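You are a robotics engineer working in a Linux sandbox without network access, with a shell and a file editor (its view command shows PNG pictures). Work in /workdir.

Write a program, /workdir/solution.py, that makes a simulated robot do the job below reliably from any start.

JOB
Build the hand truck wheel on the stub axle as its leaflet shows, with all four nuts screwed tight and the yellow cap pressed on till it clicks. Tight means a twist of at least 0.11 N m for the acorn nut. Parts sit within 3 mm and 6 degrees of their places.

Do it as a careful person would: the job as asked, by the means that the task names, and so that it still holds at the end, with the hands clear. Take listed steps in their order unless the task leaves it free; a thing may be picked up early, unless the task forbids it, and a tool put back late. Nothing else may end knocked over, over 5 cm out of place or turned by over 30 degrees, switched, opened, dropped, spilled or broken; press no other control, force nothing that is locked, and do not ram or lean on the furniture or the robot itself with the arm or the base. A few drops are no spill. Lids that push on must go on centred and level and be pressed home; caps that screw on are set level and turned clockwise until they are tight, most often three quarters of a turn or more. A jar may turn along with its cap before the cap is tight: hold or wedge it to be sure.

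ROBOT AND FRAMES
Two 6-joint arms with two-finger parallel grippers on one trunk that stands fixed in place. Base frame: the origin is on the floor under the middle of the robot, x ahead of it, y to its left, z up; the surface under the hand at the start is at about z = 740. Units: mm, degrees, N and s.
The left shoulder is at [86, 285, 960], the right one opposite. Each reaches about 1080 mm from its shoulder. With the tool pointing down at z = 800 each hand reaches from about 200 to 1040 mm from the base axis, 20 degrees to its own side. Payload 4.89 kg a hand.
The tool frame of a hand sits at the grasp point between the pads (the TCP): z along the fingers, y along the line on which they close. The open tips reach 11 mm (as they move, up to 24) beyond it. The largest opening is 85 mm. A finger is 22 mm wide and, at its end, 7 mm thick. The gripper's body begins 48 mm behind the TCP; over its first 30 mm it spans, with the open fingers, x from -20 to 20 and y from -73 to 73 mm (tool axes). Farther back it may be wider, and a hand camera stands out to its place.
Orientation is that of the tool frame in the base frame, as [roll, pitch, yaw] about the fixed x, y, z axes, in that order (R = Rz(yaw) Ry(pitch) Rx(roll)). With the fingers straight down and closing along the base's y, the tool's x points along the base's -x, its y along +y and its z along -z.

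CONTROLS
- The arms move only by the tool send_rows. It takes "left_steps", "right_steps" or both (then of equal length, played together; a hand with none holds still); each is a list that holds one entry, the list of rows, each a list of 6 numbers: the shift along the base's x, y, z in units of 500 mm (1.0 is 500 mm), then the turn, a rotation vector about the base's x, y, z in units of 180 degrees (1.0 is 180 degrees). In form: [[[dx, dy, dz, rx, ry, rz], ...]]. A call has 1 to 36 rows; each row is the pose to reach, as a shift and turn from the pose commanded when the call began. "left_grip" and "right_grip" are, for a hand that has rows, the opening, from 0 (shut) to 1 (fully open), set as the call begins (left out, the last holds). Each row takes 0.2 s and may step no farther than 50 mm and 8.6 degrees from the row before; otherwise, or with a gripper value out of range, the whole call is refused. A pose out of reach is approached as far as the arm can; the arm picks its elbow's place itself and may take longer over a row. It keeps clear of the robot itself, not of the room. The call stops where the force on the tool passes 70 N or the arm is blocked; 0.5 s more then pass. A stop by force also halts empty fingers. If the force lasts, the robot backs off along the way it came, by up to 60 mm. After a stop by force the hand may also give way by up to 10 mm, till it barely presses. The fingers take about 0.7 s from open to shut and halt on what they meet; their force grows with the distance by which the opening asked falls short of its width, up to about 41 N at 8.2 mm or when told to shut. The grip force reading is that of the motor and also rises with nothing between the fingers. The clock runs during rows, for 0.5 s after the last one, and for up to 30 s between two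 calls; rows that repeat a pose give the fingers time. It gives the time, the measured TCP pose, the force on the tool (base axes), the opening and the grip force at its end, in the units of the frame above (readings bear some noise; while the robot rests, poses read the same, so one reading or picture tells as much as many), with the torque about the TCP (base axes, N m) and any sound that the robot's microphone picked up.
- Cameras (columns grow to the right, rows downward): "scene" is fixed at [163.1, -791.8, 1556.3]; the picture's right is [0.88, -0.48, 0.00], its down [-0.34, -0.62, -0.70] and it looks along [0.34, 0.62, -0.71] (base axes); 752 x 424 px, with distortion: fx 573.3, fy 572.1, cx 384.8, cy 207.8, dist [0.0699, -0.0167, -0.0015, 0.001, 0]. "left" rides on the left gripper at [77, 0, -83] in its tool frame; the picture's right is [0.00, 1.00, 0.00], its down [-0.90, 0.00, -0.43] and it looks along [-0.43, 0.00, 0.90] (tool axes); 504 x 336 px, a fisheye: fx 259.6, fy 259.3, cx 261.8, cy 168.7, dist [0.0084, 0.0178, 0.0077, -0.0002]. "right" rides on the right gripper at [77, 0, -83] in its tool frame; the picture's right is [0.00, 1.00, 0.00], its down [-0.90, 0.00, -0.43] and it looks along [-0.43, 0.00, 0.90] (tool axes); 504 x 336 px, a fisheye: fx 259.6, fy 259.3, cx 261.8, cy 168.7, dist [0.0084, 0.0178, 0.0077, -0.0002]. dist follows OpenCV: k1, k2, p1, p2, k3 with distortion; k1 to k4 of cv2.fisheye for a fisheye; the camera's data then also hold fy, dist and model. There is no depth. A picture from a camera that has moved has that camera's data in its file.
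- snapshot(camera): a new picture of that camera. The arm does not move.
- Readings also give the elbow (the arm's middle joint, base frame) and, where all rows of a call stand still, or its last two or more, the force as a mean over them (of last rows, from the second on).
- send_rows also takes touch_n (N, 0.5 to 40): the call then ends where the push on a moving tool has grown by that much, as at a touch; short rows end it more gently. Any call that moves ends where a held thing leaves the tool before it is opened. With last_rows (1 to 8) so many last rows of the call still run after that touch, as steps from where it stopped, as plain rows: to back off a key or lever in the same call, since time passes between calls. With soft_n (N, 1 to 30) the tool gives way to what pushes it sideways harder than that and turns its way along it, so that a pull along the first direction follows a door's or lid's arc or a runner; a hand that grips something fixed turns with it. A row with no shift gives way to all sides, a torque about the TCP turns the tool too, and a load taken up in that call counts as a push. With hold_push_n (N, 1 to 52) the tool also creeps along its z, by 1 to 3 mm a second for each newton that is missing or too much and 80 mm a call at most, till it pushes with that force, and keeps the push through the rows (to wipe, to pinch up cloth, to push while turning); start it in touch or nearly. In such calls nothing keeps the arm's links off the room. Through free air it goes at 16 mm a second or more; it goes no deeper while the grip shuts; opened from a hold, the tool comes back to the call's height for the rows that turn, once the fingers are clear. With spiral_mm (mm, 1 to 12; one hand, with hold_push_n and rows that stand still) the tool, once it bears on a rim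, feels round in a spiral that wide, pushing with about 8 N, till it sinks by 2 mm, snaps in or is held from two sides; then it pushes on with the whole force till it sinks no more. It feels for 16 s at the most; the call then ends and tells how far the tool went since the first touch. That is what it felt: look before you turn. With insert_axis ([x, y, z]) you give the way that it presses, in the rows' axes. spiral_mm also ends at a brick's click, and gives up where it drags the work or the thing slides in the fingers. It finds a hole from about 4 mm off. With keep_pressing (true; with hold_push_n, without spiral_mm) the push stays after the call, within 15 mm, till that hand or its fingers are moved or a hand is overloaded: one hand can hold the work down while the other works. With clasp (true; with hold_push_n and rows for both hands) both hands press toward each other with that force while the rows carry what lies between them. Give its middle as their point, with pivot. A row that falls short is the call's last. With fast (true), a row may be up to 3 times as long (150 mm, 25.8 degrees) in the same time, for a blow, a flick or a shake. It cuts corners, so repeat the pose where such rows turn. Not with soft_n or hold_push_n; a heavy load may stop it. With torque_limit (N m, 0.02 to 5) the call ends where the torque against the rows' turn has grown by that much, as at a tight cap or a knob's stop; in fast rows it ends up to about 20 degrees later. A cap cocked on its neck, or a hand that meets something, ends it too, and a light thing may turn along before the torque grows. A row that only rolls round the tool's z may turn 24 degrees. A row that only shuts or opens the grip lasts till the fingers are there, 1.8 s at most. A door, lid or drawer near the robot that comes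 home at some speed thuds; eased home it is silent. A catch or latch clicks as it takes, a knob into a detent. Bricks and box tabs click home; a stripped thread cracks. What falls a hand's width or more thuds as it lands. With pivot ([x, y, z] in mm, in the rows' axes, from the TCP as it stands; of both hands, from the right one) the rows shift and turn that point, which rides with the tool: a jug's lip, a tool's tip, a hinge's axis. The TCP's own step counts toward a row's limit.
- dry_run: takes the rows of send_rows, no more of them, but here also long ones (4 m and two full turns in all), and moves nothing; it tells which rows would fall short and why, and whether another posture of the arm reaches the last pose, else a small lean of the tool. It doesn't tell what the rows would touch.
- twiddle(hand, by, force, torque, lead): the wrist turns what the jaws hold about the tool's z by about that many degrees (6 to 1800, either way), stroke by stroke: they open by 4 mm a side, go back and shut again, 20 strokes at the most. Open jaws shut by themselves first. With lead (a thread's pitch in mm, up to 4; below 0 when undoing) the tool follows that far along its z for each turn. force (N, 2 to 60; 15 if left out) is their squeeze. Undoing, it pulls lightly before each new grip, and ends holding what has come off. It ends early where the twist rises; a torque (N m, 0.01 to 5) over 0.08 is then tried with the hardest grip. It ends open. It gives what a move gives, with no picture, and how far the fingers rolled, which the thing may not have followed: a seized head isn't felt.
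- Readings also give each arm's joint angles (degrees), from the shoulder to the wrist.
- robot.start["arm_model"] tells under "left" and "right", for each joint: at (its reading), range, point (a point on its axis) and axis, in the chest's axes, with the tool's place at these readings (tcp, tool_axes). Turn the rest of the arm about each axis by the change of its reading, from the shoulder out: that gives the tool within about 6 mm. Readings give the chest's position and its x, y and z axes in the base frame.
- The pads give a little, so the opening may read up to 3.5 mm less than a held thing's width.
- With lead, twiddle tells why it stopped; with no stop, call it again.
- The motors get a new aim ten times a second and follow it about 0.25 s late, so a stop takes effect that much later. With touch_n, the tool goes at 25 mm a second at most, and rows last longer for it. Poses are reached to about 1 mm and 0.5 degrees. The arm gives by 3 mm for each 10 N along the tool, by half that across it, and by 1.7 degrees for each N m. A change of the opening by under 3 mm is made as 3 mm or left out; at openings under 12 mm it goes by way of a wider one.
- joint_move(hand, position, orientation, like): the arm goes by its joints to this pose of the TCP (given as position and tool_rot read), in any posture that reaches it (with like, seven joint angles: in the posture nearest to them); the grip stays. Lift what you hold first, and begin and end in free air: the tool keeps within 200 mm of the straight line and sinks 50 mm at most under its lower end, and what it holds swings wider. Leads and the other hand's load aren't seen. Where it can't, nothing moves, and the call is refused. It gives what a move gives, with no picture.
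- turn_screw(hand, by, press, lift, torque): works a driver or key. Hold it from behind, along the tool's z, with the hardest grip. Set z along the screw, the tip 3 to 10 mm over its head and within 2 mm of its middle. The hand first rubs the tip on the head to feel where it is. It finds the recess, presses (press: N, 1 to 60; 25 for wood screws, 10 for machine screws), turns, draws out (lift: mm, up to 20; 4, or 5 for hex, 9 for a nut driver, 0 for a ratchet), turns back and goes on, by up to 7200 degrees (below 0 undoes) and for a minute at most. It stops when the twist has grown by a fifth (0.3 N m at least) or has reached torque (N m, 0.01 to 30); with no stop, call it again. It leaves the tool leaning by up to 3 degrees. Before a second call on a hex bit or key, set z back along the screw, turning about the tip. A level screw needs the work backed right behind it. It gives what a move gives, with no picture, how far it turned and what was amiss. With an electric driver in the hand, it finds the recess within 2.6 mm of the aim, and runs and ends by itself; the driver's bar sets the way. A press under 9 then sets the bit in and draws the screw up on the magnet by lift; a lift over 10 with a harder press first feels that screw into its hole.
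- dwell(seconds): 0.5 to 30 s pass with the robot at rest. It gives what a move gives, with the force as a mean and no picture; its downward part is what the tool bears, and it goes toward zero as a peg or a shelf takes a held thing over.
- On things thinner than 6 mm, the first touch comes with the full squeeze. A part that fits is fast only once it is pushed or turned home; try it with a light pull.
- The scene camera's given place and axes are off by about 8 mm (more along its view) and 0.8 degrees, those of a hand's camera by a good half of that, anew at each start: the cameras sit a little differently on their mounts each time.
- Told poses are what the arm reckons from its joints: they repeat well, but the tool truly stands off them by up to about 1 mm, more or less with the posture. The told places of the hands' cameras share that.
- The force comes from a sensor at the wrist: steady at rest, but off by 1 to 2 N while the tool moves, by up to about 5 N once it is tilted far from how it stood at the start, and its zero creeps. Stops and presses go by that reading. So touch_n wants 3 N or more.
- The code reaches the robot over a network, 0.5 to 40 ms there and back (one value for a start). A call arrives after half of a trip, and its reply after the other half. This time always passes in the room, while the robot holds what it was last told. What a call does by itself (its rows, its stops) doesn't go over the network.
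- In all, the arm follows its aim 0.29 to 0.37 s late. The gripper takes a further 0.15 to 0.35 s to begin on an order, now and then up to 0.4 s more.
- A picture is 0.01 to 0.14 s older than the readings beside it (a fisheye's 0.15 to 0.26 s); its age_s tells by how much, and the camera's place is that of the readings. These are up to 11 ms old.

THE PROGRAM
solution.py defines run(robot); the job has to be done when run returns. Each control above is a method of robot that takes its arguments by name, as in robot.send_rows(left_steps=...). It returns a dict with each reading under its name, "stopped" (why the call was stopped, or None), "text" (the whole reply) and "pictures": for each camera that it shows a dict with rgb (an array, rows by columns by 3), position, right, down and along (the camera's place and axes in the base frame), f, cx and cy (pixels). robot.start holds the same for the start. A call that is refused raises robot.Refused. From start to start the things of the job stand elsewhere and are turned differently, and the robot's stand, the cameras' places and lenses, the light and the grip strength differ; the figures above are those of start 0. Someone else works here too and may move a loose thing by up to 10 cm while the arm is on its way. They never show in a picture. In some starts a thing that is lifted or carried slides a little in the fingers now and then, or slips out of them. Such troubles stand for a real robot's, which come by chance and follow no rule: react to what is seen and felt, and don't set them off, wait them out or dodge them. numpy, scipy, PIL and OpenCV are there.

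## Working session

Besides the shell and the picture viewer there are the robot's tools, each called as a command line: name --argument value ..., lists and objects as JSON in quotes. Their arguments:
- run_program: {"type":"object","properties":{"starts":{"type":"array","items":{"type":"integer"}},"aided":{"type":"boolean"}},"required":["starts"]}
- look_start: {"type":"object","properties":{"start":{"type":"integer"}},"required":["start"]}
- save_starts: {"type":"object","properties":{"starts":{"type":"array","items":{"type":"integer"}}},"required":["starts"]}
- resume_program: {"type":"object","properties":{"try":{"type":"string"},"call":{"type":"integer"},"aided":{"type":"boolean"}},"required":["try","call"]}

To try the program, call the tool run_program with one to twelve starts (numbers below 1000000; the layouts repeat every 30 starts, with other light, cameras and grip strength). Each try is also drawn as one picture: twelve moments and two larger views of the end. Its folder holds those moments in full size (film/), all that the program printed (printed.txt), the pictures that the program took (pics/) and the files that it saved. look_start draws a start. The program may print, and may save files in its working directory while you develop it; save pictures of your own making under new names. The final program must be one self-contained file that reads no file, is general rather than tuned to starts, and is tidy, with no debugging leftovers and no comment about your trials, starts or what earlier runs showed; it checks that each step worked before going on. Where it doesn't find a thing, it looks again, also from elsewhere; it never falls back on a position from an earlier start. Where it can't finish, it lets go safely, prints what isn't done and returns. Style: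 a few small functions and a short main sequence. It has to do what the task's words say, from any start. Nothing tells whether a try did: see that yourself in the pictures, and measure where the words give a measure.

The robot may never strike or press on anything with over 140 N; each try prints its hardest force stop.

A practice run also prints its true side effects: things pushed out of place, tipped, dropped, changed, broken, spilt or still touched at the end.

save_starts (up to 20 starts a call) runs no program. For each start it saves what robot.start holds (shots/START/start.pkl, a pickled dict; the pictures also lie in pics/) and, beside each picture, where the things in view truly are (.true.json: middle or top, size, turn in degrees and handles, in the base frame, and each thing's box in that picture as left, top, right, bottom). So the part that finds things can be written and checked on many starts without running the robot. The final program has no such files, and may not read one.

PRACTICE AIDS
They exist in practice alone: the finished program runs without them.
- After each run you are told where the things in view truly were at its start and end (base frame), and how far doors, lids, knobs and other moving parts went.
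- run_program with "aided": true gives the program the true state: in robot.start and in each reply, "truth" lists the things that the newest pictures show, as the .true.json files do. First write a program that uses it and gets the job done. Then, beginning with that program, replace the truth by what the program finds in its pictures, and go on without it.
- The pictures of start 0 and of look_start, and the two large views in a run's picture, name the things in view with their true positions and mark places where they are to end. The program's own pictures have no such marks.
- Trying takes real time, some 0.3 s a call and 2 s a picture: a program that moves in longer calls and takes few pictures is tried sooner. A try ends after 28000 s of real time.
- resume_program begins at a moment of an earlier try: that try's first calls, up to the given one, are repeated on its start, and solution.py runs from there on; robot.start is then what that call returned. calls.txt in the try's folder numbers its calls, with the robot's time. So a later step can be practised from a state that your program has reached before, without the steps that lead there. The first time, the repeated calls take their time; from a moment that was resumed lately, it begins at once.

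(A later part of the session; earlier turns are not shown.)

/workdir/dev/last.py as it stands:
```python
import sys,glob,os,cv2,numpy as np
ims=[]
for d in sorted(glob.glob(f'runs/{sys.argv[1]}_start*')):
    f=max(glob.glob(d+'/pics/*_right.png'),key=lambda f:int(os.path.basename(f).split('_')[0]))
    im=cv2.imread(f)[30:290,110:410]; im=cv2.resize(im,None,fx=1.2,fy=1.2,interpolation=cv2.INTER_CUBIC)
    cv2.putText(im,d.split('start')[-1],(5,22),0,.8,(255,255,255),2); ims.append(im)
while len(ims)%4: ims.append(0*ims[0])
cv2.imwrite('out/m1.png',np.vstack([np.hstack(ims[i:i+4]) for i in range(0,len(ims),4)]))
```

View /workdir/out/m1.png

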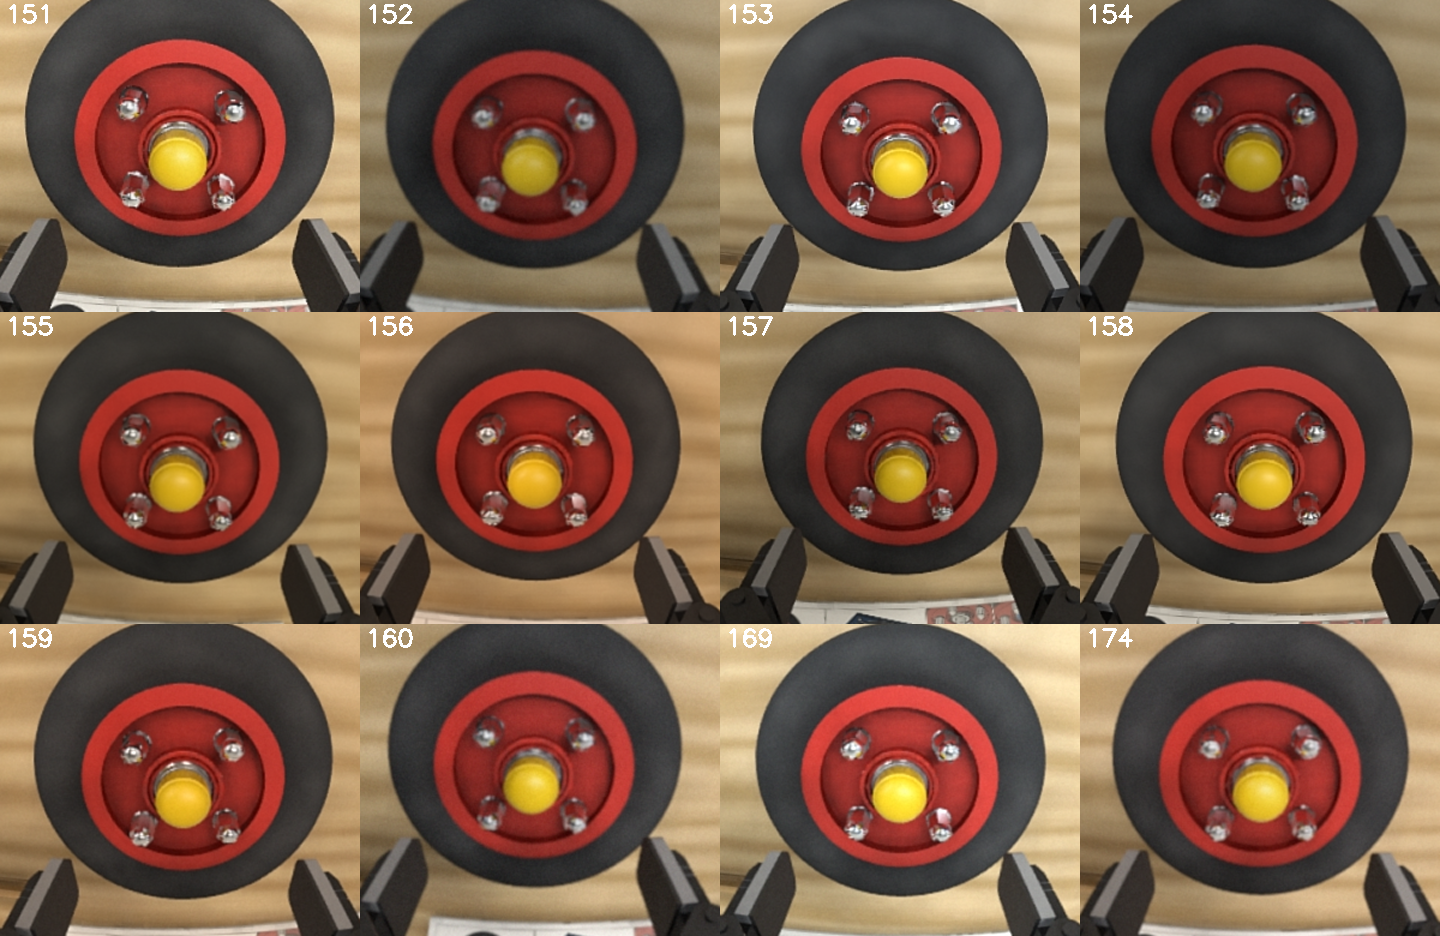

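run_program --starts '[161,162,163,164,165,166,167,168,170,171,172,173]'

```text
start 161: the program ran to its end; ended at 1102 s after 648 calls; force stops 0; side effects: none; picture: runs/051_start161/film.png
truly, at the start (base frame, mm): axle collar middle [701.0, -180.0, 748.0], turned -31.0 degrees; axle washer middle [780.0, -328.0, 755.0], turned -90.0 degrees; ball bearing middle [860.0, -432.0, 745.0], turned -171.0 degrees; wheel hub middle [507.0, -300.0, 766.0], turned 122.0 degrees; spacer sleeve middle [825.0, -484.0, 752.0], turned -32.0 degrees; ball bearing middle [762.0, -185.0, 745.0], turned 54.0 degrees; foam tire middle [478.0, 42.0, 766.0], turned -147.0 degrees; rim plate middle [532.0, -530.0, 746.0], turned -136.0 degrees; axle washer middle [780.0, -392.0, 755.0], turned -90.0 degrees; acorn nut middle [729.0, 296.0, 747.0], turned -34.0 degrees; acorn nut middle [788.0, 24.0, 747.0], turned -127.0 degrees; acorn nut middle [774.0, -90.0, 747.0], turned 26.0 degrees; acorn nut middle [723.0, 247.0, 747.0], turned 141.0 degrees; axle cap middle [884.0, -488.0, 751.0], turned 140.0 degrees
truly, at the end (base frame, mm): axle collar middle [615.0, -150.0, 762.0], turned -57.0 degrees; axle washer middle [615.0, -150.0, 771.0], turned -179.0 degrees; ball bearing middle [615.0, -150.0, 814.0], turned 90.0 degrees; wheel hub middle [615.0, -149.0, 799.0], turned 88.0 degrees; spacer sleeve middle [615.0, -150.0, 796.0], turned -58.0 degrees; ball bearing middle [615.0, -150.0, 778.0], turned -16.0 degrees; foam tire middle [616.0, -150.0, 795.0], turned 136.0 degrees; rim plate middle [615.0, -149.0, 813.0], turned 178.0 degrees; axle washer middle [615.0, -150.0, 821.0], turned -155.0 degrees; acorn nut middle [588.0, -175.0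, 821.0], turned 132.0 degrees; acorn nut middle [589.0, -122.0, 821.0], turned 76.0 degrees; acorn nut middle [641.0, -177.0, 821.0], turned 77.0 degrees; acorn nut middle [643.0, -123.0, 821.0], turned 131.0 degrees; axle cap middle [615.0, -150.0, 834.0], turned 179.0 degrees; filter cover middle [590.0, 760.0, 773.0], turned -90.0 degrees
the nut is not between the fingers
The wheel is built.

start 162: the program ran to its end; ended at 1138 s after 693 calls; force stops 0; side effects: none; picture: runs/051_start162/film.png
truly, at the start (base frame, mm): axle collar middle [400.0, -212.0, 748.0], turned -178.0 degrees; axle washer middle [727.0, -376.0, 755.0], turned -94.0 degrees; ball bearing middle [693.0, -170.0, 745.0], turned 114.0 degrees; wheel hub middle [588.0, -401.0, 766.0], turned 141.0 degrees; spacer sleeve middle [313.0, -347.0, 752.0], turned 2.0 degrees; ball bearing middle [711.0, -622.0, 745.0], turned -139.0 degrees; foam tire middle [405.0, 41.0, 766.0], turned 125.0 degrees; rim plate middle [472.0, -612.0, 746.0], turned 10.0 degrees; axle washer middle [728.0, -447.0, 755.0], turned -84.0 degrees; acorn nut middle [329.0, 280.0, 747.0], turned -151.0 degrees; acorn nut middle [597.0, 272.0, 747.0], turned -151.0 degrees; acorn nut middle [685.0, -29.0, 747.0], turned 36.0 degrees; acorn nut middle [768.0, 108.0, 747.0], turned 13.0 degrees; axle cap middle [439.0, -292.0, 751.0], turned -1.0 degrees; wheel leaflet middle [872.0, -266.0, 873.0], turned -88.0 degrees
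truly, at the end (base frame, mm): axle collar middle [565.0, -200.0, 762.0], turned 173.0 degrees; axle washer middle [565.0, -200.0, 771.0], turned -54.0 degrees; ball bearing middle [565.0, -200.0, 778.0], turned 111.0 degrees; wheel hub middle [566.0, -200.0, 799.0], turned 179.0 degrees; spacer sleeve middle [565.0, -200.0, 796.0], turned 11.0 degrees; ball bearing middle [565.0, -200.0, 814.0], turned -129.0 degrees; foam tire middle [565.0, -199.0, 795.0], turned 78.0 degrees; rim plate middle [566.0, -200.0, 813.0], turned -2.0 degrees; axle washer middle [565.0, -200.0, 821.0], turned -111.0 degrees; acorn nut middle [592.0, -227.0, 821.0], turned -168.0 degrees; acorn nut middle [540.0, -172.0, 821.0], turned -104.0 degrees; acorn nut middle [593.0, -173.0, 821.0], turned -136.0 degrees; acorn nut middle [538.0, -226.0, 821.0], turned -135.0 degrees; axle cap middle [565.0, -200.0, 834.0], turned -27.0 degrees
The wheel is built.

start 163: the program ran to its end; ended at 1109 s after 675 calls; force stops 0; side effects: none; picture: runs/051_start163/film.png
truly, at the start (base frame, mm): axle collar middle [453.0, -417.0, 748.0], turned -102.0 degrees; axle washer middle [730.0, -328.0, 755.0], turned -90.0 degrees; ball bearing middle [384.0, -351.0, 745.0], turned -70.0 degrees; wheel hub middle [382.0, -230.0, 766.0], turned 17.0 degrees; spacer sleeve middle [555.0, -296.0, 752.0], turned -88.0 degrees; ball bearing middle [747.0, -577.0, 745.0], turned 36.0 degrees; foam tire middle [561.0, 26.0, 766.0], turned 143.0 degrees; rim plate middle [438.0, -572.0, 746.0], turned 9.0 degrees; axle washer middle [730.0, -392.0, 755.0], turned -90.0 degrees; acorn nut middle [582.0, 280.0, 747.0], turned -83.0 degrees; acorn nut middle [787.0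, 186.0, 747.0], turned -177.0 degrees; acorn nut middle [504.0, 196.0, 747.0], turned 161.0 degrees; acorn nut middle [685.0, 351.0, 747.0], turned -36.0 degrees; axle cap middle [889.0, -371.0, 751.0], turned 43.0 degrees; wheel leaflet middle [848.0, -76.0, 873.0], turned -90.0 degrees
truly, at the end (base frame, mm): axle washer middle [565.0, -150.0, 771.0], turned -89.0 degrees; ball bearing middle [565.0, -150.0, 778.0], turned -15.0 degrees; wheel hub middle [566.0, -150.0, 799.0], turned -2.0 degrees; spacer sleeve middle [565.0, -150.0, 796.0], turned -96.0 degrees; ball bearing middle [565.0, -150.0, 814.0], turned 118.0 degrees; foam tire middle [566.0, -149.0, 795.0], turned 158.0 degrees; rim plate middle [566.0, -150.0, 813.0], turned -2.0 degrees; axle washer middle [565.0, -150.0, 821.0], turned -92.0 degrees; acorn nut middle [540.0, -122.0, 821.0], turned -137.0 degrees; acorn nut middle [538.0, -176.0, 821.0], turned -106.0 degrees; acorn nut middle [593.0, -124.0, 821.0], turned -137.0 degrees; acorn nut middle [592.0, -177.0, 821.0], turned -108.0 degrees; axle cap middle [565.0, -150.0, 834.0], turned 82.0 degrees
the bearing slipped out of the fingers
the rim slipped out of the fingers
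the nut slipped out of the fingers
The wheel is built.

start 164: the program ran to its end; ended at 1192 s after 740 calls; force stops 0; side effects: none; picture: runs/051_start164/film.png
truly, at the start (base frame, mm): axle collar middle [314.0, -98.0, 748.0], turned -120.0 degrees; axle washer middle [728.0, -172.0, 755.0], turned -93.0 degrees; ball bearing middle [737.0, -101.0, 745.0], turned 55.0 degrees; wheel hub middle [534.0, -207.0, 766.0], turned -85.0 degrees; spacer sleeve middle [685.0, 99.0, 752.0], turned 147.0 degrees; ball bearing middle [660.0, -203.0, 745.0], turned -92.0 degrees; foam tire middle [396.0, 179.0, 766.0], turned -10.0 degrees; rim plate middle [672.0, -431.0, 746.0], turned -7.0 degrees; axle washer middle [730.0, -242.0, 755.0], turned -90.0 degrees; acorn nut middle [577.0, 120.0, 747.0], turned 2.0 degrees; acorn nut middle [721.0, 310.0, 747.0], turned 87.0 degrees; acorn nut middle [560.0, 481.0, 747.0], turned -175.0 degrees; acorn nut middle [561.0, 431.0, 747.0], turned -35.0 degrees; axle cap middle [832.0, -270.0, 751.0], turned -103.0 degrees; wheel leaflet middle [906.0, 15.0, 873.0], turned -90.0 degrees
truly, at the end (base frame, mm): axle washer middle [565.0, 0.0, 821.0], turned -45.0 degrees; wheel hub middle [565.0, 1.0, 799.0], turned -90.0 degrees; foam tire middle [565.0, 0.0, 795.0], turned -6.0 degrees; rim plate middle [566.0, 1.0, 813.0], turned 0.0 degrees; acorn nut middle [592.0, 28.0, 821.0], turned -132.0 degrees; acorn nut middle [539.0, -26.0, 821.0], turned -131.0 degrees; acorn nut middle [592.0, -26.0, 821.0], turned -14.0 degrees; acorn nut middle [538.0, 28.0, 821.0], turned -133.0 degrees; axle cap middle [565.0, 0.0, 834.0], turned -56.0 degrees
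the fingers missed the bearing
The wheel is built.

start 165: the program ran to its end; ended at 1114 s after 671 calls; force stops 0; side effects: none; picture: runs/051_start165/film.png
truly, at the start (base frame, mm): axle collar middle [870.0, -475.0, 748.0], turned -68.0 degrees; axle washer middle [730.0, -328.0, 755.0], turned -90.0 degrees; ball bearing middle [636.0, -255.0, 745.0], turned -15.0 degrees; wheel hub middle [375.0, -318.0, 766.0], turned 41.0 degrees; spacer sleeve middle [711.0, -175.0, 752.0], turned -36.0 degrees; ball bearing middle [574.0, -371.0, 745.0], turned -82.0 degrees; foam tire middle [582.0, 131.0, 766.0], turned -101.0 degrees; rim plate middle [476.0, -552.0, 746.0], turned -114.0 degrees; axle washer middle [730.0, -392.0, 755.0], turned -90.0 degrees; acorn nut middle [844.0, 189.0, 747.0], turned -109.0 degrees; acorn nut middle [707.0, 354.0, 747.0], turned -169.0 degrees; acorn nut middle [369.0, 19.0, 747.0], turned 8.0 degrees; acorn nut middle [560.0, 328.0, 747.0], turned 173.0 degrees; axle cap middle [561.0, -301.0, 751.0], turned 36.0 degrees; wheel leaflet middle [873.0, -139.0, 873.0], turned -93.0 degrees
truly, at the end (base frame, mm): wheel hub middle [566.0, -149.0, 799.0], turned 91.0 degrees; foam tire middle [565.0, -149.0, 795.0], turned -161.0 degrees; rim plate middle [566.0, -149.0, 813.0], turned -90.0 degrees; axle washer middle [565.0, -150.0, 821.0], turned -87.0 degrees; acorn nut middle [539.0, -123.0, 821.0], turned -14.0 degrees; acorn nut middle [593.0, -176.0, 821.0], turned -104.0 degrees; acorn nut middle [593.0, -122.0, 821.0], turned -38.0 degrees; acorn nut middle [539.0, -177.0, 821.0], turned -101.0 degrees; axle cap middle [565.0, -150.0, 834.0], turned 52.0 degrees; filter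 cover middle [540.0, 760.0, 773.0], turned -90.0 degrees
The wheel is built.

start 166: the program ran to its end; ended at 1157 s after 664 calls; force stops 0; side effects: none; picture: runs/051_start166/film.png
truly, at the start (base frame, mm): axle collar middle [820.0, -442.0, 748.0], turned -157.0 degrees; axle washer middle [727.0, -321.0, 755.0], turned -94.0 degrees; ball bearing middle [597.0, -565.0, 745.0], turned -169.0 degrees; wheel hub middle [387.0, -157.0, 766.0], turned 25.0 degrees; spacer sleeve middle [641.0, -291.0, 752.0], turned -25.0 degrees; ball bearing middle [826.0, -529.0, 745.0], turned -177.0 degrees; foam tire middle [504.0, 85.0, 766.0], turned -132.0 degrees; rim plate middle [573.0, -451.0, 746.0], turned -167.0 degrees; axle washer middle [730.0, -392.0, 755.0], turned -90.0 degrees; acorn nut middle [821.0, 169.0, 747.0], turned -22.0 degrees; acorn nut middle [731.0, -74.0, 747.0], turned 175.0 degrees; acorn nut middle [533.0, 296.0, 747.0], turned -26.0 degrees; acorn nut middle [715.0, 167.0, 747.0], turned -149.0 degrees; axle cap middle [719.0, -490.0, 751.0], turned -108.0 degrees; wheel leaflet middle [883.0, -179.0, 873.0], turned -93.0 degrees
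truly, at the end (base frame, mm): axle collar middle [565.0, -150.0, 762.0], turned -107.0 degrees; axle washer middle [565.0, -150.0, 771.0], turned -33.0 degrees; ball bearing middle [565.0, -150.0, 778.0], turned -148.0 degrees; wheel hub middle [565.0, -149.0, 799.0], turned -2.0 degrees; spacer sleeve middle [565.0, -150.0, 796.0], turned 43.0 degrees; ball bearing middle [565.0, -150.0, 814.0], turned -122.0 degrees; foam tire middle [565.0, -150.0, 795.0], turned 167.0 degrees; rim plate middle [566.0, -149.0, 813.0], turned -92.0 degrees; axle washer middle [565.0, -150.0, 821.0], turned -68.0 degrees; acorn nut middle [591.0, -177.0, 821.0], turned 164.0 degrees; acorn nut middle [593.0, -123.0, 821.0], turned 165.0 degrees; acorn nut middle [538.0, -175.0, 821.0], turned -134.0 degrees; acorn nut middle [539.0, -122.0, 821.0], turned -77.0 degrees; axle cap middle [565.0, -150.0, 834.0], turned -45.0 degrees
The wheel is built.

start 167: the program ran to its end; ended at 1083 s after 675 calls; force stops 0; side effects: none; picture: runs/051_start167/film.png
truly, at the start (base frame, mm): axle collar middle [875.0, -113.0, 748.0], turned -7.0 degrees; axle washer middle [880.0, -278.0, 755.0], turned -90.0 degrees; ball bearing middle [695.0, -409.0, 745.0], turned -128.0 degrees; wheel hub middle [563.0, -126.0, 766.0], turned 16.0 degrees; spacer sleeve middle [771.0, -244.0, 752.0], turned -94.0 degrees; ball bearing middle [815.0, -396.0, 745.0], turned 70.0 degrees; foam tire middle [685.0, 150.0, 766.0], turned -20.0 degrees; rim plate middle [584.0, -430.0, 746.0], turned 93.0 degrees; axle washer middle [879.0, -335.0, 755.0], turned -89.0 degrees; acorn nut middle [911.0, 130.0, 747.0], turned -89.0 degrees; acorn nut middle [982.0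, 176.0, 747.0], turned 125.0 degrees; acorn nut middle [864.0, -43.0, 747.0], turned -27.0 degrees; acorn nut middle [761.0, 400.0, 747.0], turned 30.0 degrees; axle cap middle [1018.0, -401.0, 751.0], turned 126.0 degrees
truly, at the end (base frame, mm): wheel hub middle [715.0, -101.0, 799.0], turned 0.0 degrees; foam tire middle [715.0, -100.0, 795.0], turned -50.0 degrees; rim plate middle [715.0, -100.0, 813.0], turned 90.0 degrees; axle washer middle [715.0, -100.0, 821.0], turned -86.0 degrees; acorn nut middle [688.0, -128.0, 821.0], turned 169.0 degrees; acorn nut middle [742.0, -127.0, 821.0], turned -108.0 degrees; acorn nut middle [688.0, -74.0, 821.0], turned -14.0 degrees; axle cap middle [715.0, -100.0, 834.0], turned 113.0 degrees
The wheel is built.

start 168: the program ran to its end; ended at 1157 s after 695 calls; force stops 0; side effects: none; picture: runs/051_start168/film.png
truly, at the start (base frame, mm): axle collar middle [745.0, -461.0, 748.0], turned 5.0 degrees; axle washer middle [830.0, -328.0, 755.0], turned -90.0 degrees; ball bearing middle [807.0, -192.0, 745.0], turned -17.0 degrees; wheel hub middle [471.0, -169.0, 766.0], turned -40.0 degrees; spacer sleeve middle [745.0, -357.0, 752.0], turned -57.0 degrees; ball bearing middle [747.0, -258.0, 745.0], turned 17.0 degrees; foam tire middle [665.0, 84.0, 766.0], turned -24.0 degrees; rim plate middle [565.0, -374.0, 746.0], turned -130.0 degrees; axle washer middle [830.0, -392.0, 755.0], turned -90.0 degrees; acorn nut middle [825.0, 122.0, 747.0], turned -173.0 degrees; acorn nut middle [799.0, 284.0, 747.0], turned -127.0 degrees; acorn nut middle [831.0, -21.0, 747.0], turned -95.0 degrees; acorn nut middle [914.0, 97.0, 747.0], turned 123.0 degrees; axle cap middle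 [917.0, -456.0, 751.0], turned 112.0 degrees
truly, at the end (base frame, mm): axle washer middle [665.0, -150.0, 821.0], turned -24.0 degrees; wheel hub middle [665.0, -149.0, 799.0], turned -2.0 degrees; foam tire middle [664.0, -150.0, 795.0], turned -71.0 degrees; rim plate middle [665.0, -150.0, 813.0], turned -93.0 degrees; acorn nut middle [691.0, -177.0, 821.0], turned 44.0 degrees; acorn nut middle [639.0, -121.0, 821.0], turned -17.0 degrees; acorn nut middle [693.0, -124.0, 821.0], turned -135.0 degrees; acorn nut middle [637.0, -175.0, 821.0], turned -106.0 degrees; axle cap middle [665.0, -150.0, 834.0], turned 149.0 degrees; filter cover middle [640.0, 760.0, 773.0], turned -90.0 degrees
the nut slipped out of the fingers
The wheel is built.

start 170: the program ran to its end; ended at 1039 s after 633 calls; force stops 0; side effects: none; picture: runs/051_start170/film.png
truly, at the start (base frame, mm): axle collar middle [780.0, -74.0, 748.0], turned -140.0 degrees; axle washer middle [830.0, -228.0, 755.0], turned -90.0 degrees; ball bearing middle [784.0, -396.0, 745.0], turned -176.0 degrees; wheel hub middle [495.0, -83.0, 766.0], turned 31.0 degrees; spacer sleeve middle [779.0, 56.0, 752.0], turned 159.0 degrees; ball bearing middle [711.0, -199.0, 745.0], turned 41.0 degrees; foam tire middle [588.0, 170.0, 766.0], turned -8.0 degrees; rim plate middle [607.0, -535.0, 746.0], turned 92.0 degrees; axle washer middle [830.0, -292.0, 755.0], turned -90.0 degrees; acorn nut middle [784.0, 186.0, 747.0], turned 0.0 degrees; acorn nut middle [679.0, 379.0, 747.0], turned 138.0 degrees; acorn nut middle [730.0, 55.0, 747.0], turned -65.0 degrees; acorn nut middle [772.0, 330.0, 747.0], turned 46.0 degrees; axle cap middle [872.0, -370.0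, 751.0], turned 151.0 degrees
truly, at the end (base frame, mm): axle washer middle [665.0, -50.0, 821.0], turned -17.0 degrees; ball bearing middle [665.0, -50.0, 814.0], turned -119.0 degrees; wheel hub middle [665.0, -49.0, 799.0], turned 1.0 degrees; foam tire middle [666.0, -49.0, 795.0], turned -56.0 degrees; rim plate middle [665.0, -50.0, 813.0], turned -179.0 degrees; acorn nut middle [639.0, -77.0, 821.0], turned -134.0 degrees; acorn nut middle [693.0, -76.0, 821.0], turned -73.0 degrees; acorn nut middle [692.0, -22.0, 821.0], turned -162.0 degrees; acorn nut middle [638.0, -23.0, 821.0], turned -12.0 degrees; axle cap middle [665.0, -50.0, 834.0], turned 137.0 degrees
The wheel is built.

start 171: the program ran to its end; ended at 1132 s after 673 calls; force stops 0; side effects: none; picture: runs/051_start171/film.png
truly, at the start (base frame, mm): axle collar middle [573.0, -167.0, 748.0], turned -80.0 degrees; axle washer middle [830.0, -178.0, 755.0], turned -90.0 degrees; ball bearing middle [556.0, -112.0, 745.0], turned -70.0 degrees; wheel hub middle [497.0, 16.0, 766.0], turned -136.0 degrees; spacer sleeve middle [766.0, -28.0, 752.0], turned 136.0 degrees; ball bearing middle [686.0, -523.0, 745.0], turned 135.0 degrees; foam tire middle [651.0, 254.0, 766.0], turned 22.0 degrees; rim plate middle [626.0, -330.0, 746.0], turned 63.0 degrees; axle washer middle [827.0, -243.0, 755.0], turned -91.0 degrees; acorn nut middle [810.0, 268.0, 747.0], turned -177.0 degrees; acorn nut middle [463.0, 354.0, 747.0], turned 135.0 degrees; acorn nut middle [669.0, 95.0, 747.0], turned 177.0 degrees; acorn nut middle [837.0, 195.0, 747.0], turned -30.0 degrees; axle cap middle [811.0, -426.0, 751.0], turned 121.0 degrees
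truly, at the end (base frame, mm): axle washer middle [665.0, 0.0, 821.0], turned -65.0 degrees; wheel hub middle [665.0, -1.0, 799.0], turned 179.0 degrees; ball bearing middle [665.0, 0.0, 814.0], turned 179.0 degrees; foam tire middle [665.0, -2.0, 795.0], turned 21.0 degrees; rim plate middle [664.0, -1.0, 813.0], turned 90.0 degrees; acorn nut middle [638.0, 26.0, 821.0], turned -15.0 degrees; acorn nut middle [691.0, -28.0, 821.0], turned -15.0 degrees; acorn nut middle [692.0, 26.0, 821.0], turned 167.0 degrees; acorn nut middle [637.0, -27.0, 821.0], turned 18.0 degrees; axle cap middle [665.0, 0.0, 834.0], turned -164.0 degrees
The wheel is built.

start 172: the program ran to its end; ended at 1095 s after 653 calls; force stops 0; side effects: none; picture: runs/051_start172/film.png
truly, at the start (base frame, mm): axle collar middle [856.0, -375.0, 748.0], turned 63.0 degrees; axle washer middle [830.0, -178.0, 755.0], turned -90.0 degrees; ball bearing middle [847.0, 3.0, 745.0], turned 83.0 degrees; wheel hub middle [635.0, -168.0, 766.0], turned -26.0 degrees; spacer sleeve middle [711.0, -303.0, 752.0], turned 105.0 degrees; ball bearing middle [693.0, -399.0, 745.0], turned 48.0 degrees; foam tire middle [481.0, 238.0, 766.0], turned 41.0 degrees; rim plate middle [437.0, -310.0, 746.0], turned -174.0 degrees; axle washer middle [830.0, -242.0, 755.0], turned -90.0 degrees; acorn nut middle [700.0, 293.0, 747.0], turned 28.0 degrees; acorn nut middle [877.0, 325.0, 747.0], turned 72.0 degrees; acorn nut middle [812.0, 280.0, 747.0], turned 5.0 degrees; acorn nut middle [732.0, 423.0, 747.0], turned 66.0 degrees; axle cap middle [776.0, -60.0, 751.0], turned 110.0 degrees
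truly, at the end (base frame, mm): wheel hub middle [665.0, 0.0, 799.0], turned 1.0 degrees; foam tire middle [664.0, 0.0, 795.0], turned -3.0 degrees; rim plate middle [665.0, 0.0, 813.0], turned -179.0 degrees; axle washer middle [665.0, 0.0, 821.0], turned -20.0 degrees; acorn nut middle [692.0, 28.0, 821.0], turned -41.0 degrees; acorn nut middle [638.0, 27.0, 821.0], turned -16.0 degrees; acorn nut middle [639.0, -27.0, 821.0], turned -43.0 degrees; acorn nut middle [693.0, -26.0, 821.0], turned -14.0 degrees; axle cap middle [665.0, 0.0, 834.0], turned 103.0 degrees
The wheel is built.

start 173: the program ran to its end; ended at 1185 s after 705 calls; force stops 0; side effects: none; picture: runs/051_start173/film.png
truly, at the start (base frame, mm): axle collar middle [410.0, -101.0, 748.0], turned 0.0 degrees; axle washer middle [730.0, -228.0, 755.0], turned -90.0 degrees; ball bearing middle [627.0, -181.0, 745.0], turned -15.0 degrees; wheel hub middle [472.0, -226.0, 766.0], turned 5.0 degrees; spacer sleeve middle [685.0, -22.0, 752.0], turned -171.0 degrees; ball bearing middle [777.0, -441.0, 745.0], turned 174.0 degrees; foam tire middle [576.0, 199.0, 766.0], turned -175.0 degrees; rim plate middle [589.0, -432.0, 746.0], turned -115.0 degrees; axle washer middle [730.0, -292.0, 755.0], turned -90.0 degrees; acorn nut middle [601.0, 338.0, 747.0], turned 50.0 degrees; acorn nut middle [895.0, 245.0, 747.0], turned -68.0 degrees; acorn nut middle [281.0, 179.0, 747.0], turned 175.0 degrees; acorn nut middle [721.0, 282.0, 747.0], turned 97.0 degrees; axle cap middle [579.0, -264.0, 751.0], turned 52.0 degrees; wheel leaflet middle [882.0, -24.0, 873.0], turned -95.0 degrees
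truly, at the end (base frame, mm): wheel hub middle [565.0, -51.0, 799.0], turned 0.0 degrees; ball bearing middle [565.0, -50.0, 814.0], turned 180.0 degrees; foam tire middle [566.0, -52.0, 795.0], turned -158.0 degrees; rim plate middle [564.0, -51.0, 813.0], turned -90.0 degrees; axle washer middle [565.0, -50.0, 821.0], turned -21.0 degrees; acorn nut middle [538.0, -24.0, 821.0], turned 45.0 degrees; acorn nut middle [592.0, -78.0, 821.0], turned 46.0 degrees; acorn nut middle [591.0, -24.0, 821.0], turned -162.0 degrees; acorn nut middle [538.0, -78.0, 821.0], turned -130.0 degrees; axle cap middle [565.0, -50.0, 834.0], turned 83.0 degrees
the nut slipped out of the fingers
The wheel is built.
```

```bash
cd /workdir && cmp solution.py out/final_050.py && echo same && python3 dev/last.py 051 && ls runs | tail -15
```

```text
same
050_start160
050_start169
050_start174
051_start161
051_start162
051_start163
051_start164
051_start165
051_start166
051_start167
051_start168
051_start170
051_start171
051_start172
051_start173
```

View /workdir/out/m1.png

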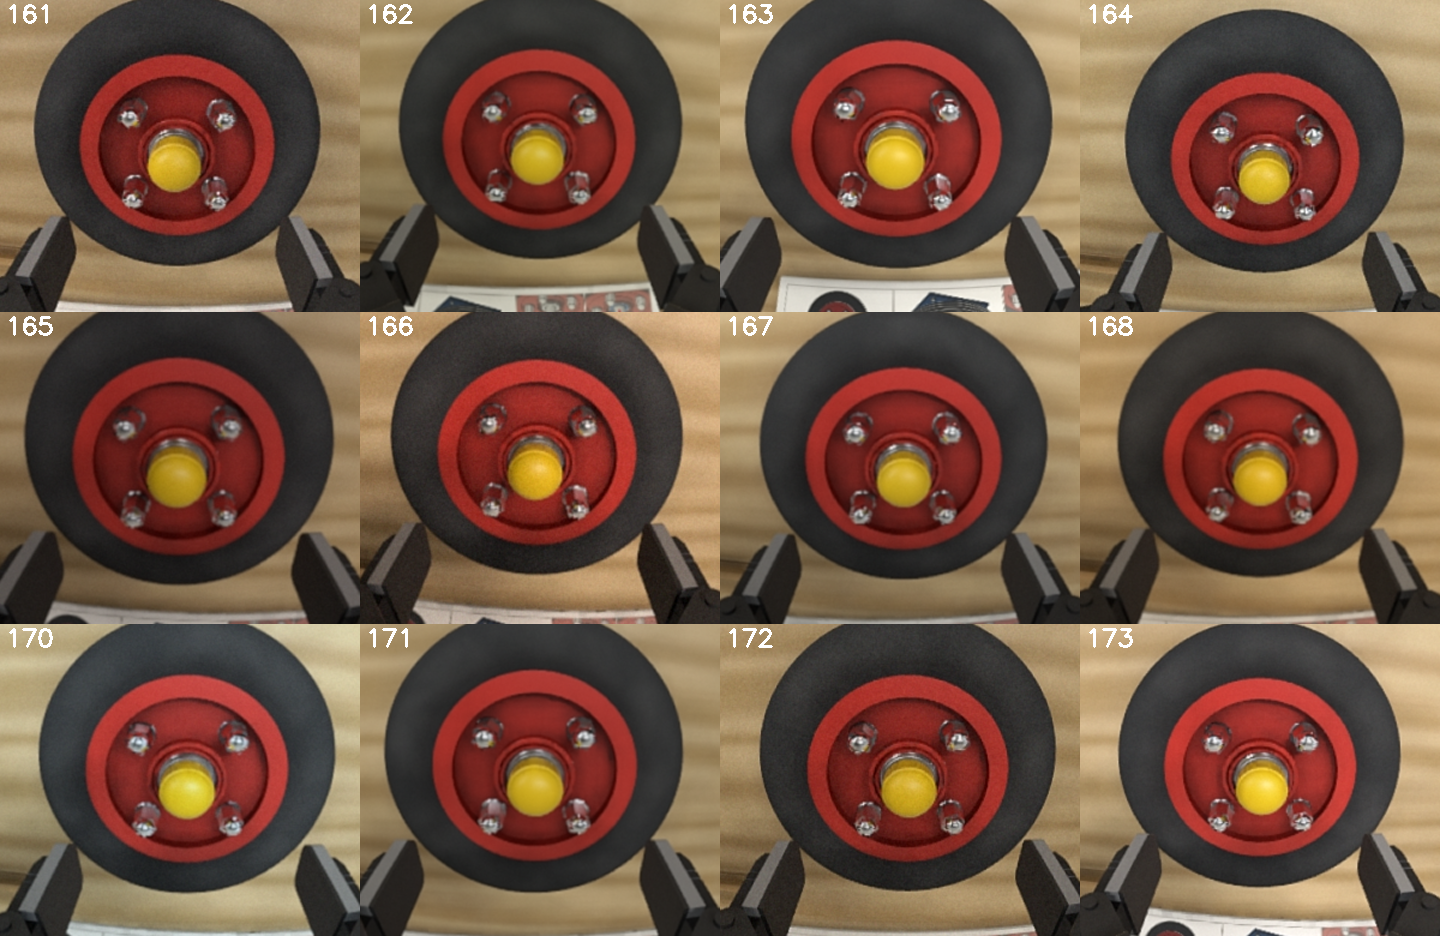

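```bash
cd /workdir && cat runs/051_start161/printed.txt && ls runs/051_start161 && grep -n "not between" -B30 -A12 solution.py | head -150
```

```text
the nut is not between the fingers
The wheel is built.
calls.txt
film
film.png
pics
printed.txt
solution.py
1409-        raise Trouble('the cap did not click')
1410-
1411-
1412-def tighten(arm, idle):
1413-    """Nudges the nut on until the twist over idle is ample or forces the fingers apart, then eases off.
1414-    True if the nut is tight."""
1415-    twists, most, gap = [], 0., arm.read('finger_gap')
1416-    for nudge in range(14):
1417-        arm.spin(2.5)
1418-        twists.append(arm.read('wrist_torque')[2] - idle)
1419-        most, forced = max(most, sum(twists[-3:]) / 3), arm.read('finger_gap') > gap + 1
1420-        if most > AMPLE or forced or nudge > 2 and most < .04 or arm.roll(arm.at, arm.tool) > arm.ROLL + 3:
1421-            break
1422-    for _ in range(4):
1423-        if arm.read('wrist_torque')[2] - idle > .06:
1424-            arm.spin(-2.5)
1425-    return most > (TIGHT if forced else AMPLE)
1426-
1427-
1428-def screw_down(arm, table, step):
1429-    """Turns the nut in the fingers clockwise, stroke by stroke, until it is down and tight."""
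1430-    at, thread = table.site(step) + (11.5 + tip_reach(13)) * Z, step.drive / PITCH * 360
1431-    idle = []
1432-    while table.turned < 2 * thread:
1433-        arm.grip(21)
1434-        arm.move([(at, arm.tool)])
1435-        arm.spin(-60 * ((arm.roll(arm.at, arm.tool) + arm.ROLL) // 60))
1436-        idle.append(arm.read('wrist_torque')[2])
1437-        start = arm.roll(arm.at, arm.tool)
1438-        if abs(arm.grip(0) - PARTS['nut'].width) > 3:
1439:            raise Trouble('the nut is not between the fingers')
1440-        stroke = 60 * ((arm.ROLL - start) // 60)
1441-        quick = np.clip(thread - 300 - table.turned, 0, stroke)
1442-        free = ((not quick or arm.spin(quick, torque_limit=.08))
1443-                and (quick == stroke or arm.spin(stroke - quick, 6, torque_limit=.06)))
1444-        tight = not free and tighten(arm, np.mean(idle[-5:]))
1445-        table.turned += arm.roll(arm.at, arm.tool) - start
1446-        if tight and table.turned < thread - 300:
1447-            raise Trouble('the nut binds before it is down')
1448-        if tight:
1449-            return
1450-    raise Trouble('the nut does not get tight')
1451-
```

```bash
cd /workdir && for d in runs/050_start* runs/051_start*; do echo "== $d"; cat $d/printed.txt | cut -c1-200; done
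```

```text
== runs/050_start151
the fingers missed the washer
the fingers missed the bearing
The wheel is built.
== runs/050_start152
no bearing found
the bearing slipped out of the fingers
The wheel is built.
== runs/050_start153
The wheel is built.
== runs/050_start154
the fingers missed the bearing
The wheel is built.
== runs/050_start155
the fingers missed the rim
The wheel is built.
== runs/050_start156
The wheel is built.
== runs/050_start157
the collar slipped out of the fingers
the nut slipped out of the fingers
the nut slipped out of the fingers
The wheel is built.
== runs/050_start158
the sleeve slipped out of the fingers
the bearing slipped out of the fingers
The wheel is built.
== runs/050_start159
The wheel is built.
== runs/050_start160
the sleeve slipped out of the fingers
The wheel is built.
== runs/050_start169
The wheel is built.
== runs/050_start174
The wheel is built.
== runs/051_start161
the nut is not between the fingers
The wheel is built.
== runs/051_start162
The wheel is built.
== runs/051_start163
the bearing slipped out of the fingers
the rim slipped out of the fingers
the nut slipped out of the fingers
The wheel is built.
== runs/051_start164
the fingers missed the bearing
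The wheel is built.
== runs/051_start165
The wheel is built.
== runs/051_start166
The wheel is built.
== runs/051_start167
The wheel is built.
== runs/051_start168
the nut slipped out of the fingers
The wheel is built.
== runs/051_start170
The wheel is built.
== runs/051_start171
The wheel is built.
== runs/051_start172
The wheel is built.
== runs/051_start173
the nut slipped out of the fingers
The wheel is built.
```

```bash
cd /workdir && wc -l runs/051_start161/calls.txt && head -5 runs/051_start161/calls.txt | cut -c1-400 && ls runs/051_start161/pics | grep png | tr '\n' ' ' && sed -n 1452,1561p solution.py
```

```text
648 runs/051_start161/calls.txt
1 0.1 s dry_run
2 3.0 s send_rows
3 3.0 s dry_run
4 3.9 s send_rows
5 5.8 s send_rows
000_left.png 000_right.png 000_scene.png 007_right.png 013_left.png 016_left.png 022_right.png 025_right.png 029_right.png 032_right.png 036_right.png 039_right.png 042_right.png 046_right.png 049_right.png 055_left.png 059_left.png 062_left.png 065_left.png 069_left.png 075_right.png 078_right.png 088_right.png 100_right.png 103_right.png 105_right.png 109_right.png 111_right.png 120_right.png 128_right.png 131_right.png 133_right.png 142_right.png 150_right.png 153_right.png 155_right.png 170_right.png 172_right.png 180_right.png 188_right.png 191_right.png 193_right.png 201_right.png 209_right.png 212_right.png 214_right.png 222_right.png 229_right.png 234_right.png 236_right.png 244_right.png 251_right.png 254_right.png 256_right.png 264_right.png 272_right.png 275_right.png 277_right.png 285_right.png 347_right.png 349_right.png 363_right.png 365_right.png 373_right.png 387_right.png 449_right.png 451_right.png 465_right.png 467_right.png 481_right.png 483_right.png 490_right.png 554_right.png 556_right.png 569_right.png 571_right.png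 579_right.png 641_right.png 643_right.png 650_right.png 657_right.png 661_right.png 663_right.png 670_right.png 678_right.png 688_right.png 698_right.png 
def look_down(cell, step):
    arm, table, part = cell.right, cell.table, PARTS[step.kind]
    height = max(TABLE + step.seat + part.height + 45 + .7 * part.radius, TABLE + AXLE_HEIGHT + 30)
    at, tools = np.array([*table.site(step)[:2], height]), [down(table.wheel_yaw + yaw) for yaw in QUARTERS]
    cell.go(arm, at, min(tools, key=lambda tool: cell.effort(arm, at, tool, 85, table.posts())), 85)
    return arm.look()


def height_over_seat(cell, step, colour):
    """Looks how high the part is on its site; infinite if it is not there or shows less of its colour."""
    view, table, part = look_down(cell, step), cell.table, PARTS[step.kind]
    if HUB in table.mounted:
        table.find_wheel(view, step.stud)
    site, doubt = table.site(step), errors((.7, .7, 2 + step.drive / 3), (1.5, 1.5, 4 * part.studs))
    foot, R, _, sharpness = fit([view], part.bodies, site, turn(Z, table.wheel_yaw), doubt)
    shows = sharpness > (part.clarity if part.large else .9) and view.colour_share(part, foot, R) >= colour
    return foot[2] - site[2] if shows and apart(foot, site) < 4 and tilt(R) < 7 else np.inf


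def lower_to_site(cell, step, height, opening, touch):
    """Lowers the finger tips to a height over the part's seat; False if they meet something before."""
    arm, table = cell.right, cell.table
    poses = [grip_at(step.kind, table.site(step), turn(Z, table.wheel_yaw + yaw), 0, height)[:2] for yaw in QUARTERS]
    cell.go(arm, *min(poses, key=lambda pose: abs(arm.roll(*pose))), opening, hover=25 * Z)
    return arm.lower(25, touch) > 21


def is_on(cell, step, colour=0.):
    """Whether the part is on its site. One that hangs just over its seat is pushed down first."""
    part, height = PARTS[step.kind], height_over_seat(cell, step, colour)
    if 3.5 < height < 15 and not step.drive and not part.wall:
        lower_to_site(cell, step, part.height - 8, max(part.width - 10, 20), 10)
        height = height_over_seat(cell, step, colour)
    return -6 < height < 6 + step.drive


def grip_on_site(cell, step):
    """Grips a part that is on its site but not driven home; False if the fingers miss it."""
    arm, part = cell.right, PARTS[step.kind]
    if lower_to_site(cell, step, step.drive + part.tips, part.width + 12, 6) and abs(arm.grip(0) - part.width) < 2.5:
        return True
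    arm.grip(part.width + 12)
    return False


def has_fallen_on(cell, step):
    """Whether a part that was lost is on its site; if it has yet to be driven home, it is gripped there."""
    part = PARTS[step.kind]
    if step.drive:
        return is_on(cell, step, part.shows) and grip_on_site(cell, step)
    near = cell.last and apart(cell.last.at, cell.table.site(step)) < max(25, part.radius)
    return near and is_on(cell, step, part.shows)


def mount(cell, step):
    """One attempt at a step; True if the part is on."""
    arm, table = cell.right, cell.table
    if not (cell.setbacks and has_fallen_on(cell, step)):
        if not cell.take(cell.find(step.kind)):
            return False
        table.turned = 0.
        aim(cell, step)
        slip_on(arm, step)
    arm.hold, cell.last, cell.lost = None, Thing(step.kind, table.site(step)), True
    try:
        if step.kind == 'cap':
            press_home(arm)
        elif step.kind == 'nut':
            screw_down(arm, table, step)
    finally:
        arm.grip(PARTS[step.kind].width + 9)
    if not step.drive and not is_on(cell, step):
        raise Trouble(f'the {step.kind} is not in its place')
    table.mounted.append(step)
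    cell.last, cell.lost, table.turned, table.heap = None, False, 0., []
    return True


def straighten(cell):
    """Turns the wheel by its rim towards the way that it stands in the leaflet; True once it does."""
    if not cell.table.find_wheel(look_down(cell, RIM)):
        raise Trouble('the wheel does not show clearly')
    off = (cell.table.wheel_yaw + 45) % 90 - 45
    if abs(off) > 2 and grip_on_site(cell, RIM):
        cell.right.spin(off, 4, torque_limit=.3)
        cell.right.grip(PARTS['rim'].width + 9)
        cell.table.wheel_yaw -= off
    return abs(off) <= 2


def withdraw(cell):
    for arm in cell.arms:
        cell.persist(lambda: cell.go(arm, arm.rest, down()) or True, attempts=2)


def run(robot):
    cell, steps = Cell(robot), list(STEPS)
    if cell.persist(cell.survey, attempts=3):
        while steps:
            if steps[0].kind in ('hub', 'tire'):
                cell.persist(make_room, cell)
            if not cell.persist(mount, cell, steps[0]):
                break
            steps.pop(0)
    if not steps:
        cell.persist(straighten, cell, attempts=4)
    withdraw(cell)
    print('Not done: ' + ', '.join(step.kind for step in steps) if steps else 'The wheel is built.')
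```

```bash
cd /workdir && cat /tmp/v2.py; sed -n 340,392p runs/051_start161/calls.txt | tr '\n' ';'; python3 /tmp/v2.py runs/051_start161 347 349 363 365 373 387 449 451
```

```text
import sys,glob,cv2,numpy as np
run=sys.argv[1]; ims=[]
for n in sys.argv[2:]:
    f=glob.glob(f'{run}/pics/{int(n):03d}_*.png')[0]; im=cv2.imread(f)[40:260,110:410]; im=cv2.resize(im,None,fx=1.3,fy=1.3,interpolation=cv2.INTER_CUBIC)
    cv2.putText(im,n,(5,20),0,.7,(0,0,255),2); ims.append(im)
while len(ims)%4: ims.append(0*ims[0])
cv2.imwrite('out/m1.png',np.vstack([np.hstack(ims[i:i+4]) for i in range(0,len(ims),4)]))
340 557.1 s send_rows;341 557.2 s dry_run;342 558.0 s send_rows;343 558.9 s send_rows;344 563.0 s send_rows;345 563.0 s snapshot;346 563.2 s dry_run;347 566.1 s send_rows;348 568.2 s send_rows;349 569.5 s send_rows;350 570.8 s send_rows;351 571.7 s send_rows;352 573.6 s send_rows;353 574.9 s send_rows;354 578.2 s send_rows;355 579.5 s send_rows;356 580.4 s send_rows;357 583.7 s send_rows;358 585.0 s send_rows;359 590.3 s send_rows;360 592.3 s send_rows;361 593.2 s send_rows;362 596.5 s send_rows;363 597.8 s send_rows;364 601.4 s send_rows;365 603.2 s send_rows;366 604.1 s send_rows;367 607.4 s send_rows;368 608.7 s send_rows;369 612.0 s send_rows;370 613.3 s send_rows;371 614.2 s send_rows;372 617.5 s send_rows;373 618.7 s send_rows;374 622.0 s send_rows;375 624.0 s send_rows;376 624.9 s send_rows;377 628.2 s send_rows;378 629.5 s send_rows;379 633.8 s send_rows;380 635.0 s send_rows;381 635.9 s send_rows;382 639.2 s send_rows;383 640.5 s send_rows;384 641.8 s send_rows;385 650.6 s send_rows;386 652.5 s send_rows;387 654.7 s send_rows;388 655.6 s send_rows;389 658.9 s send_rows;390 660.2 s send_rows;391 661.3 s send_rows;392 662.2 s send_rows;
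```

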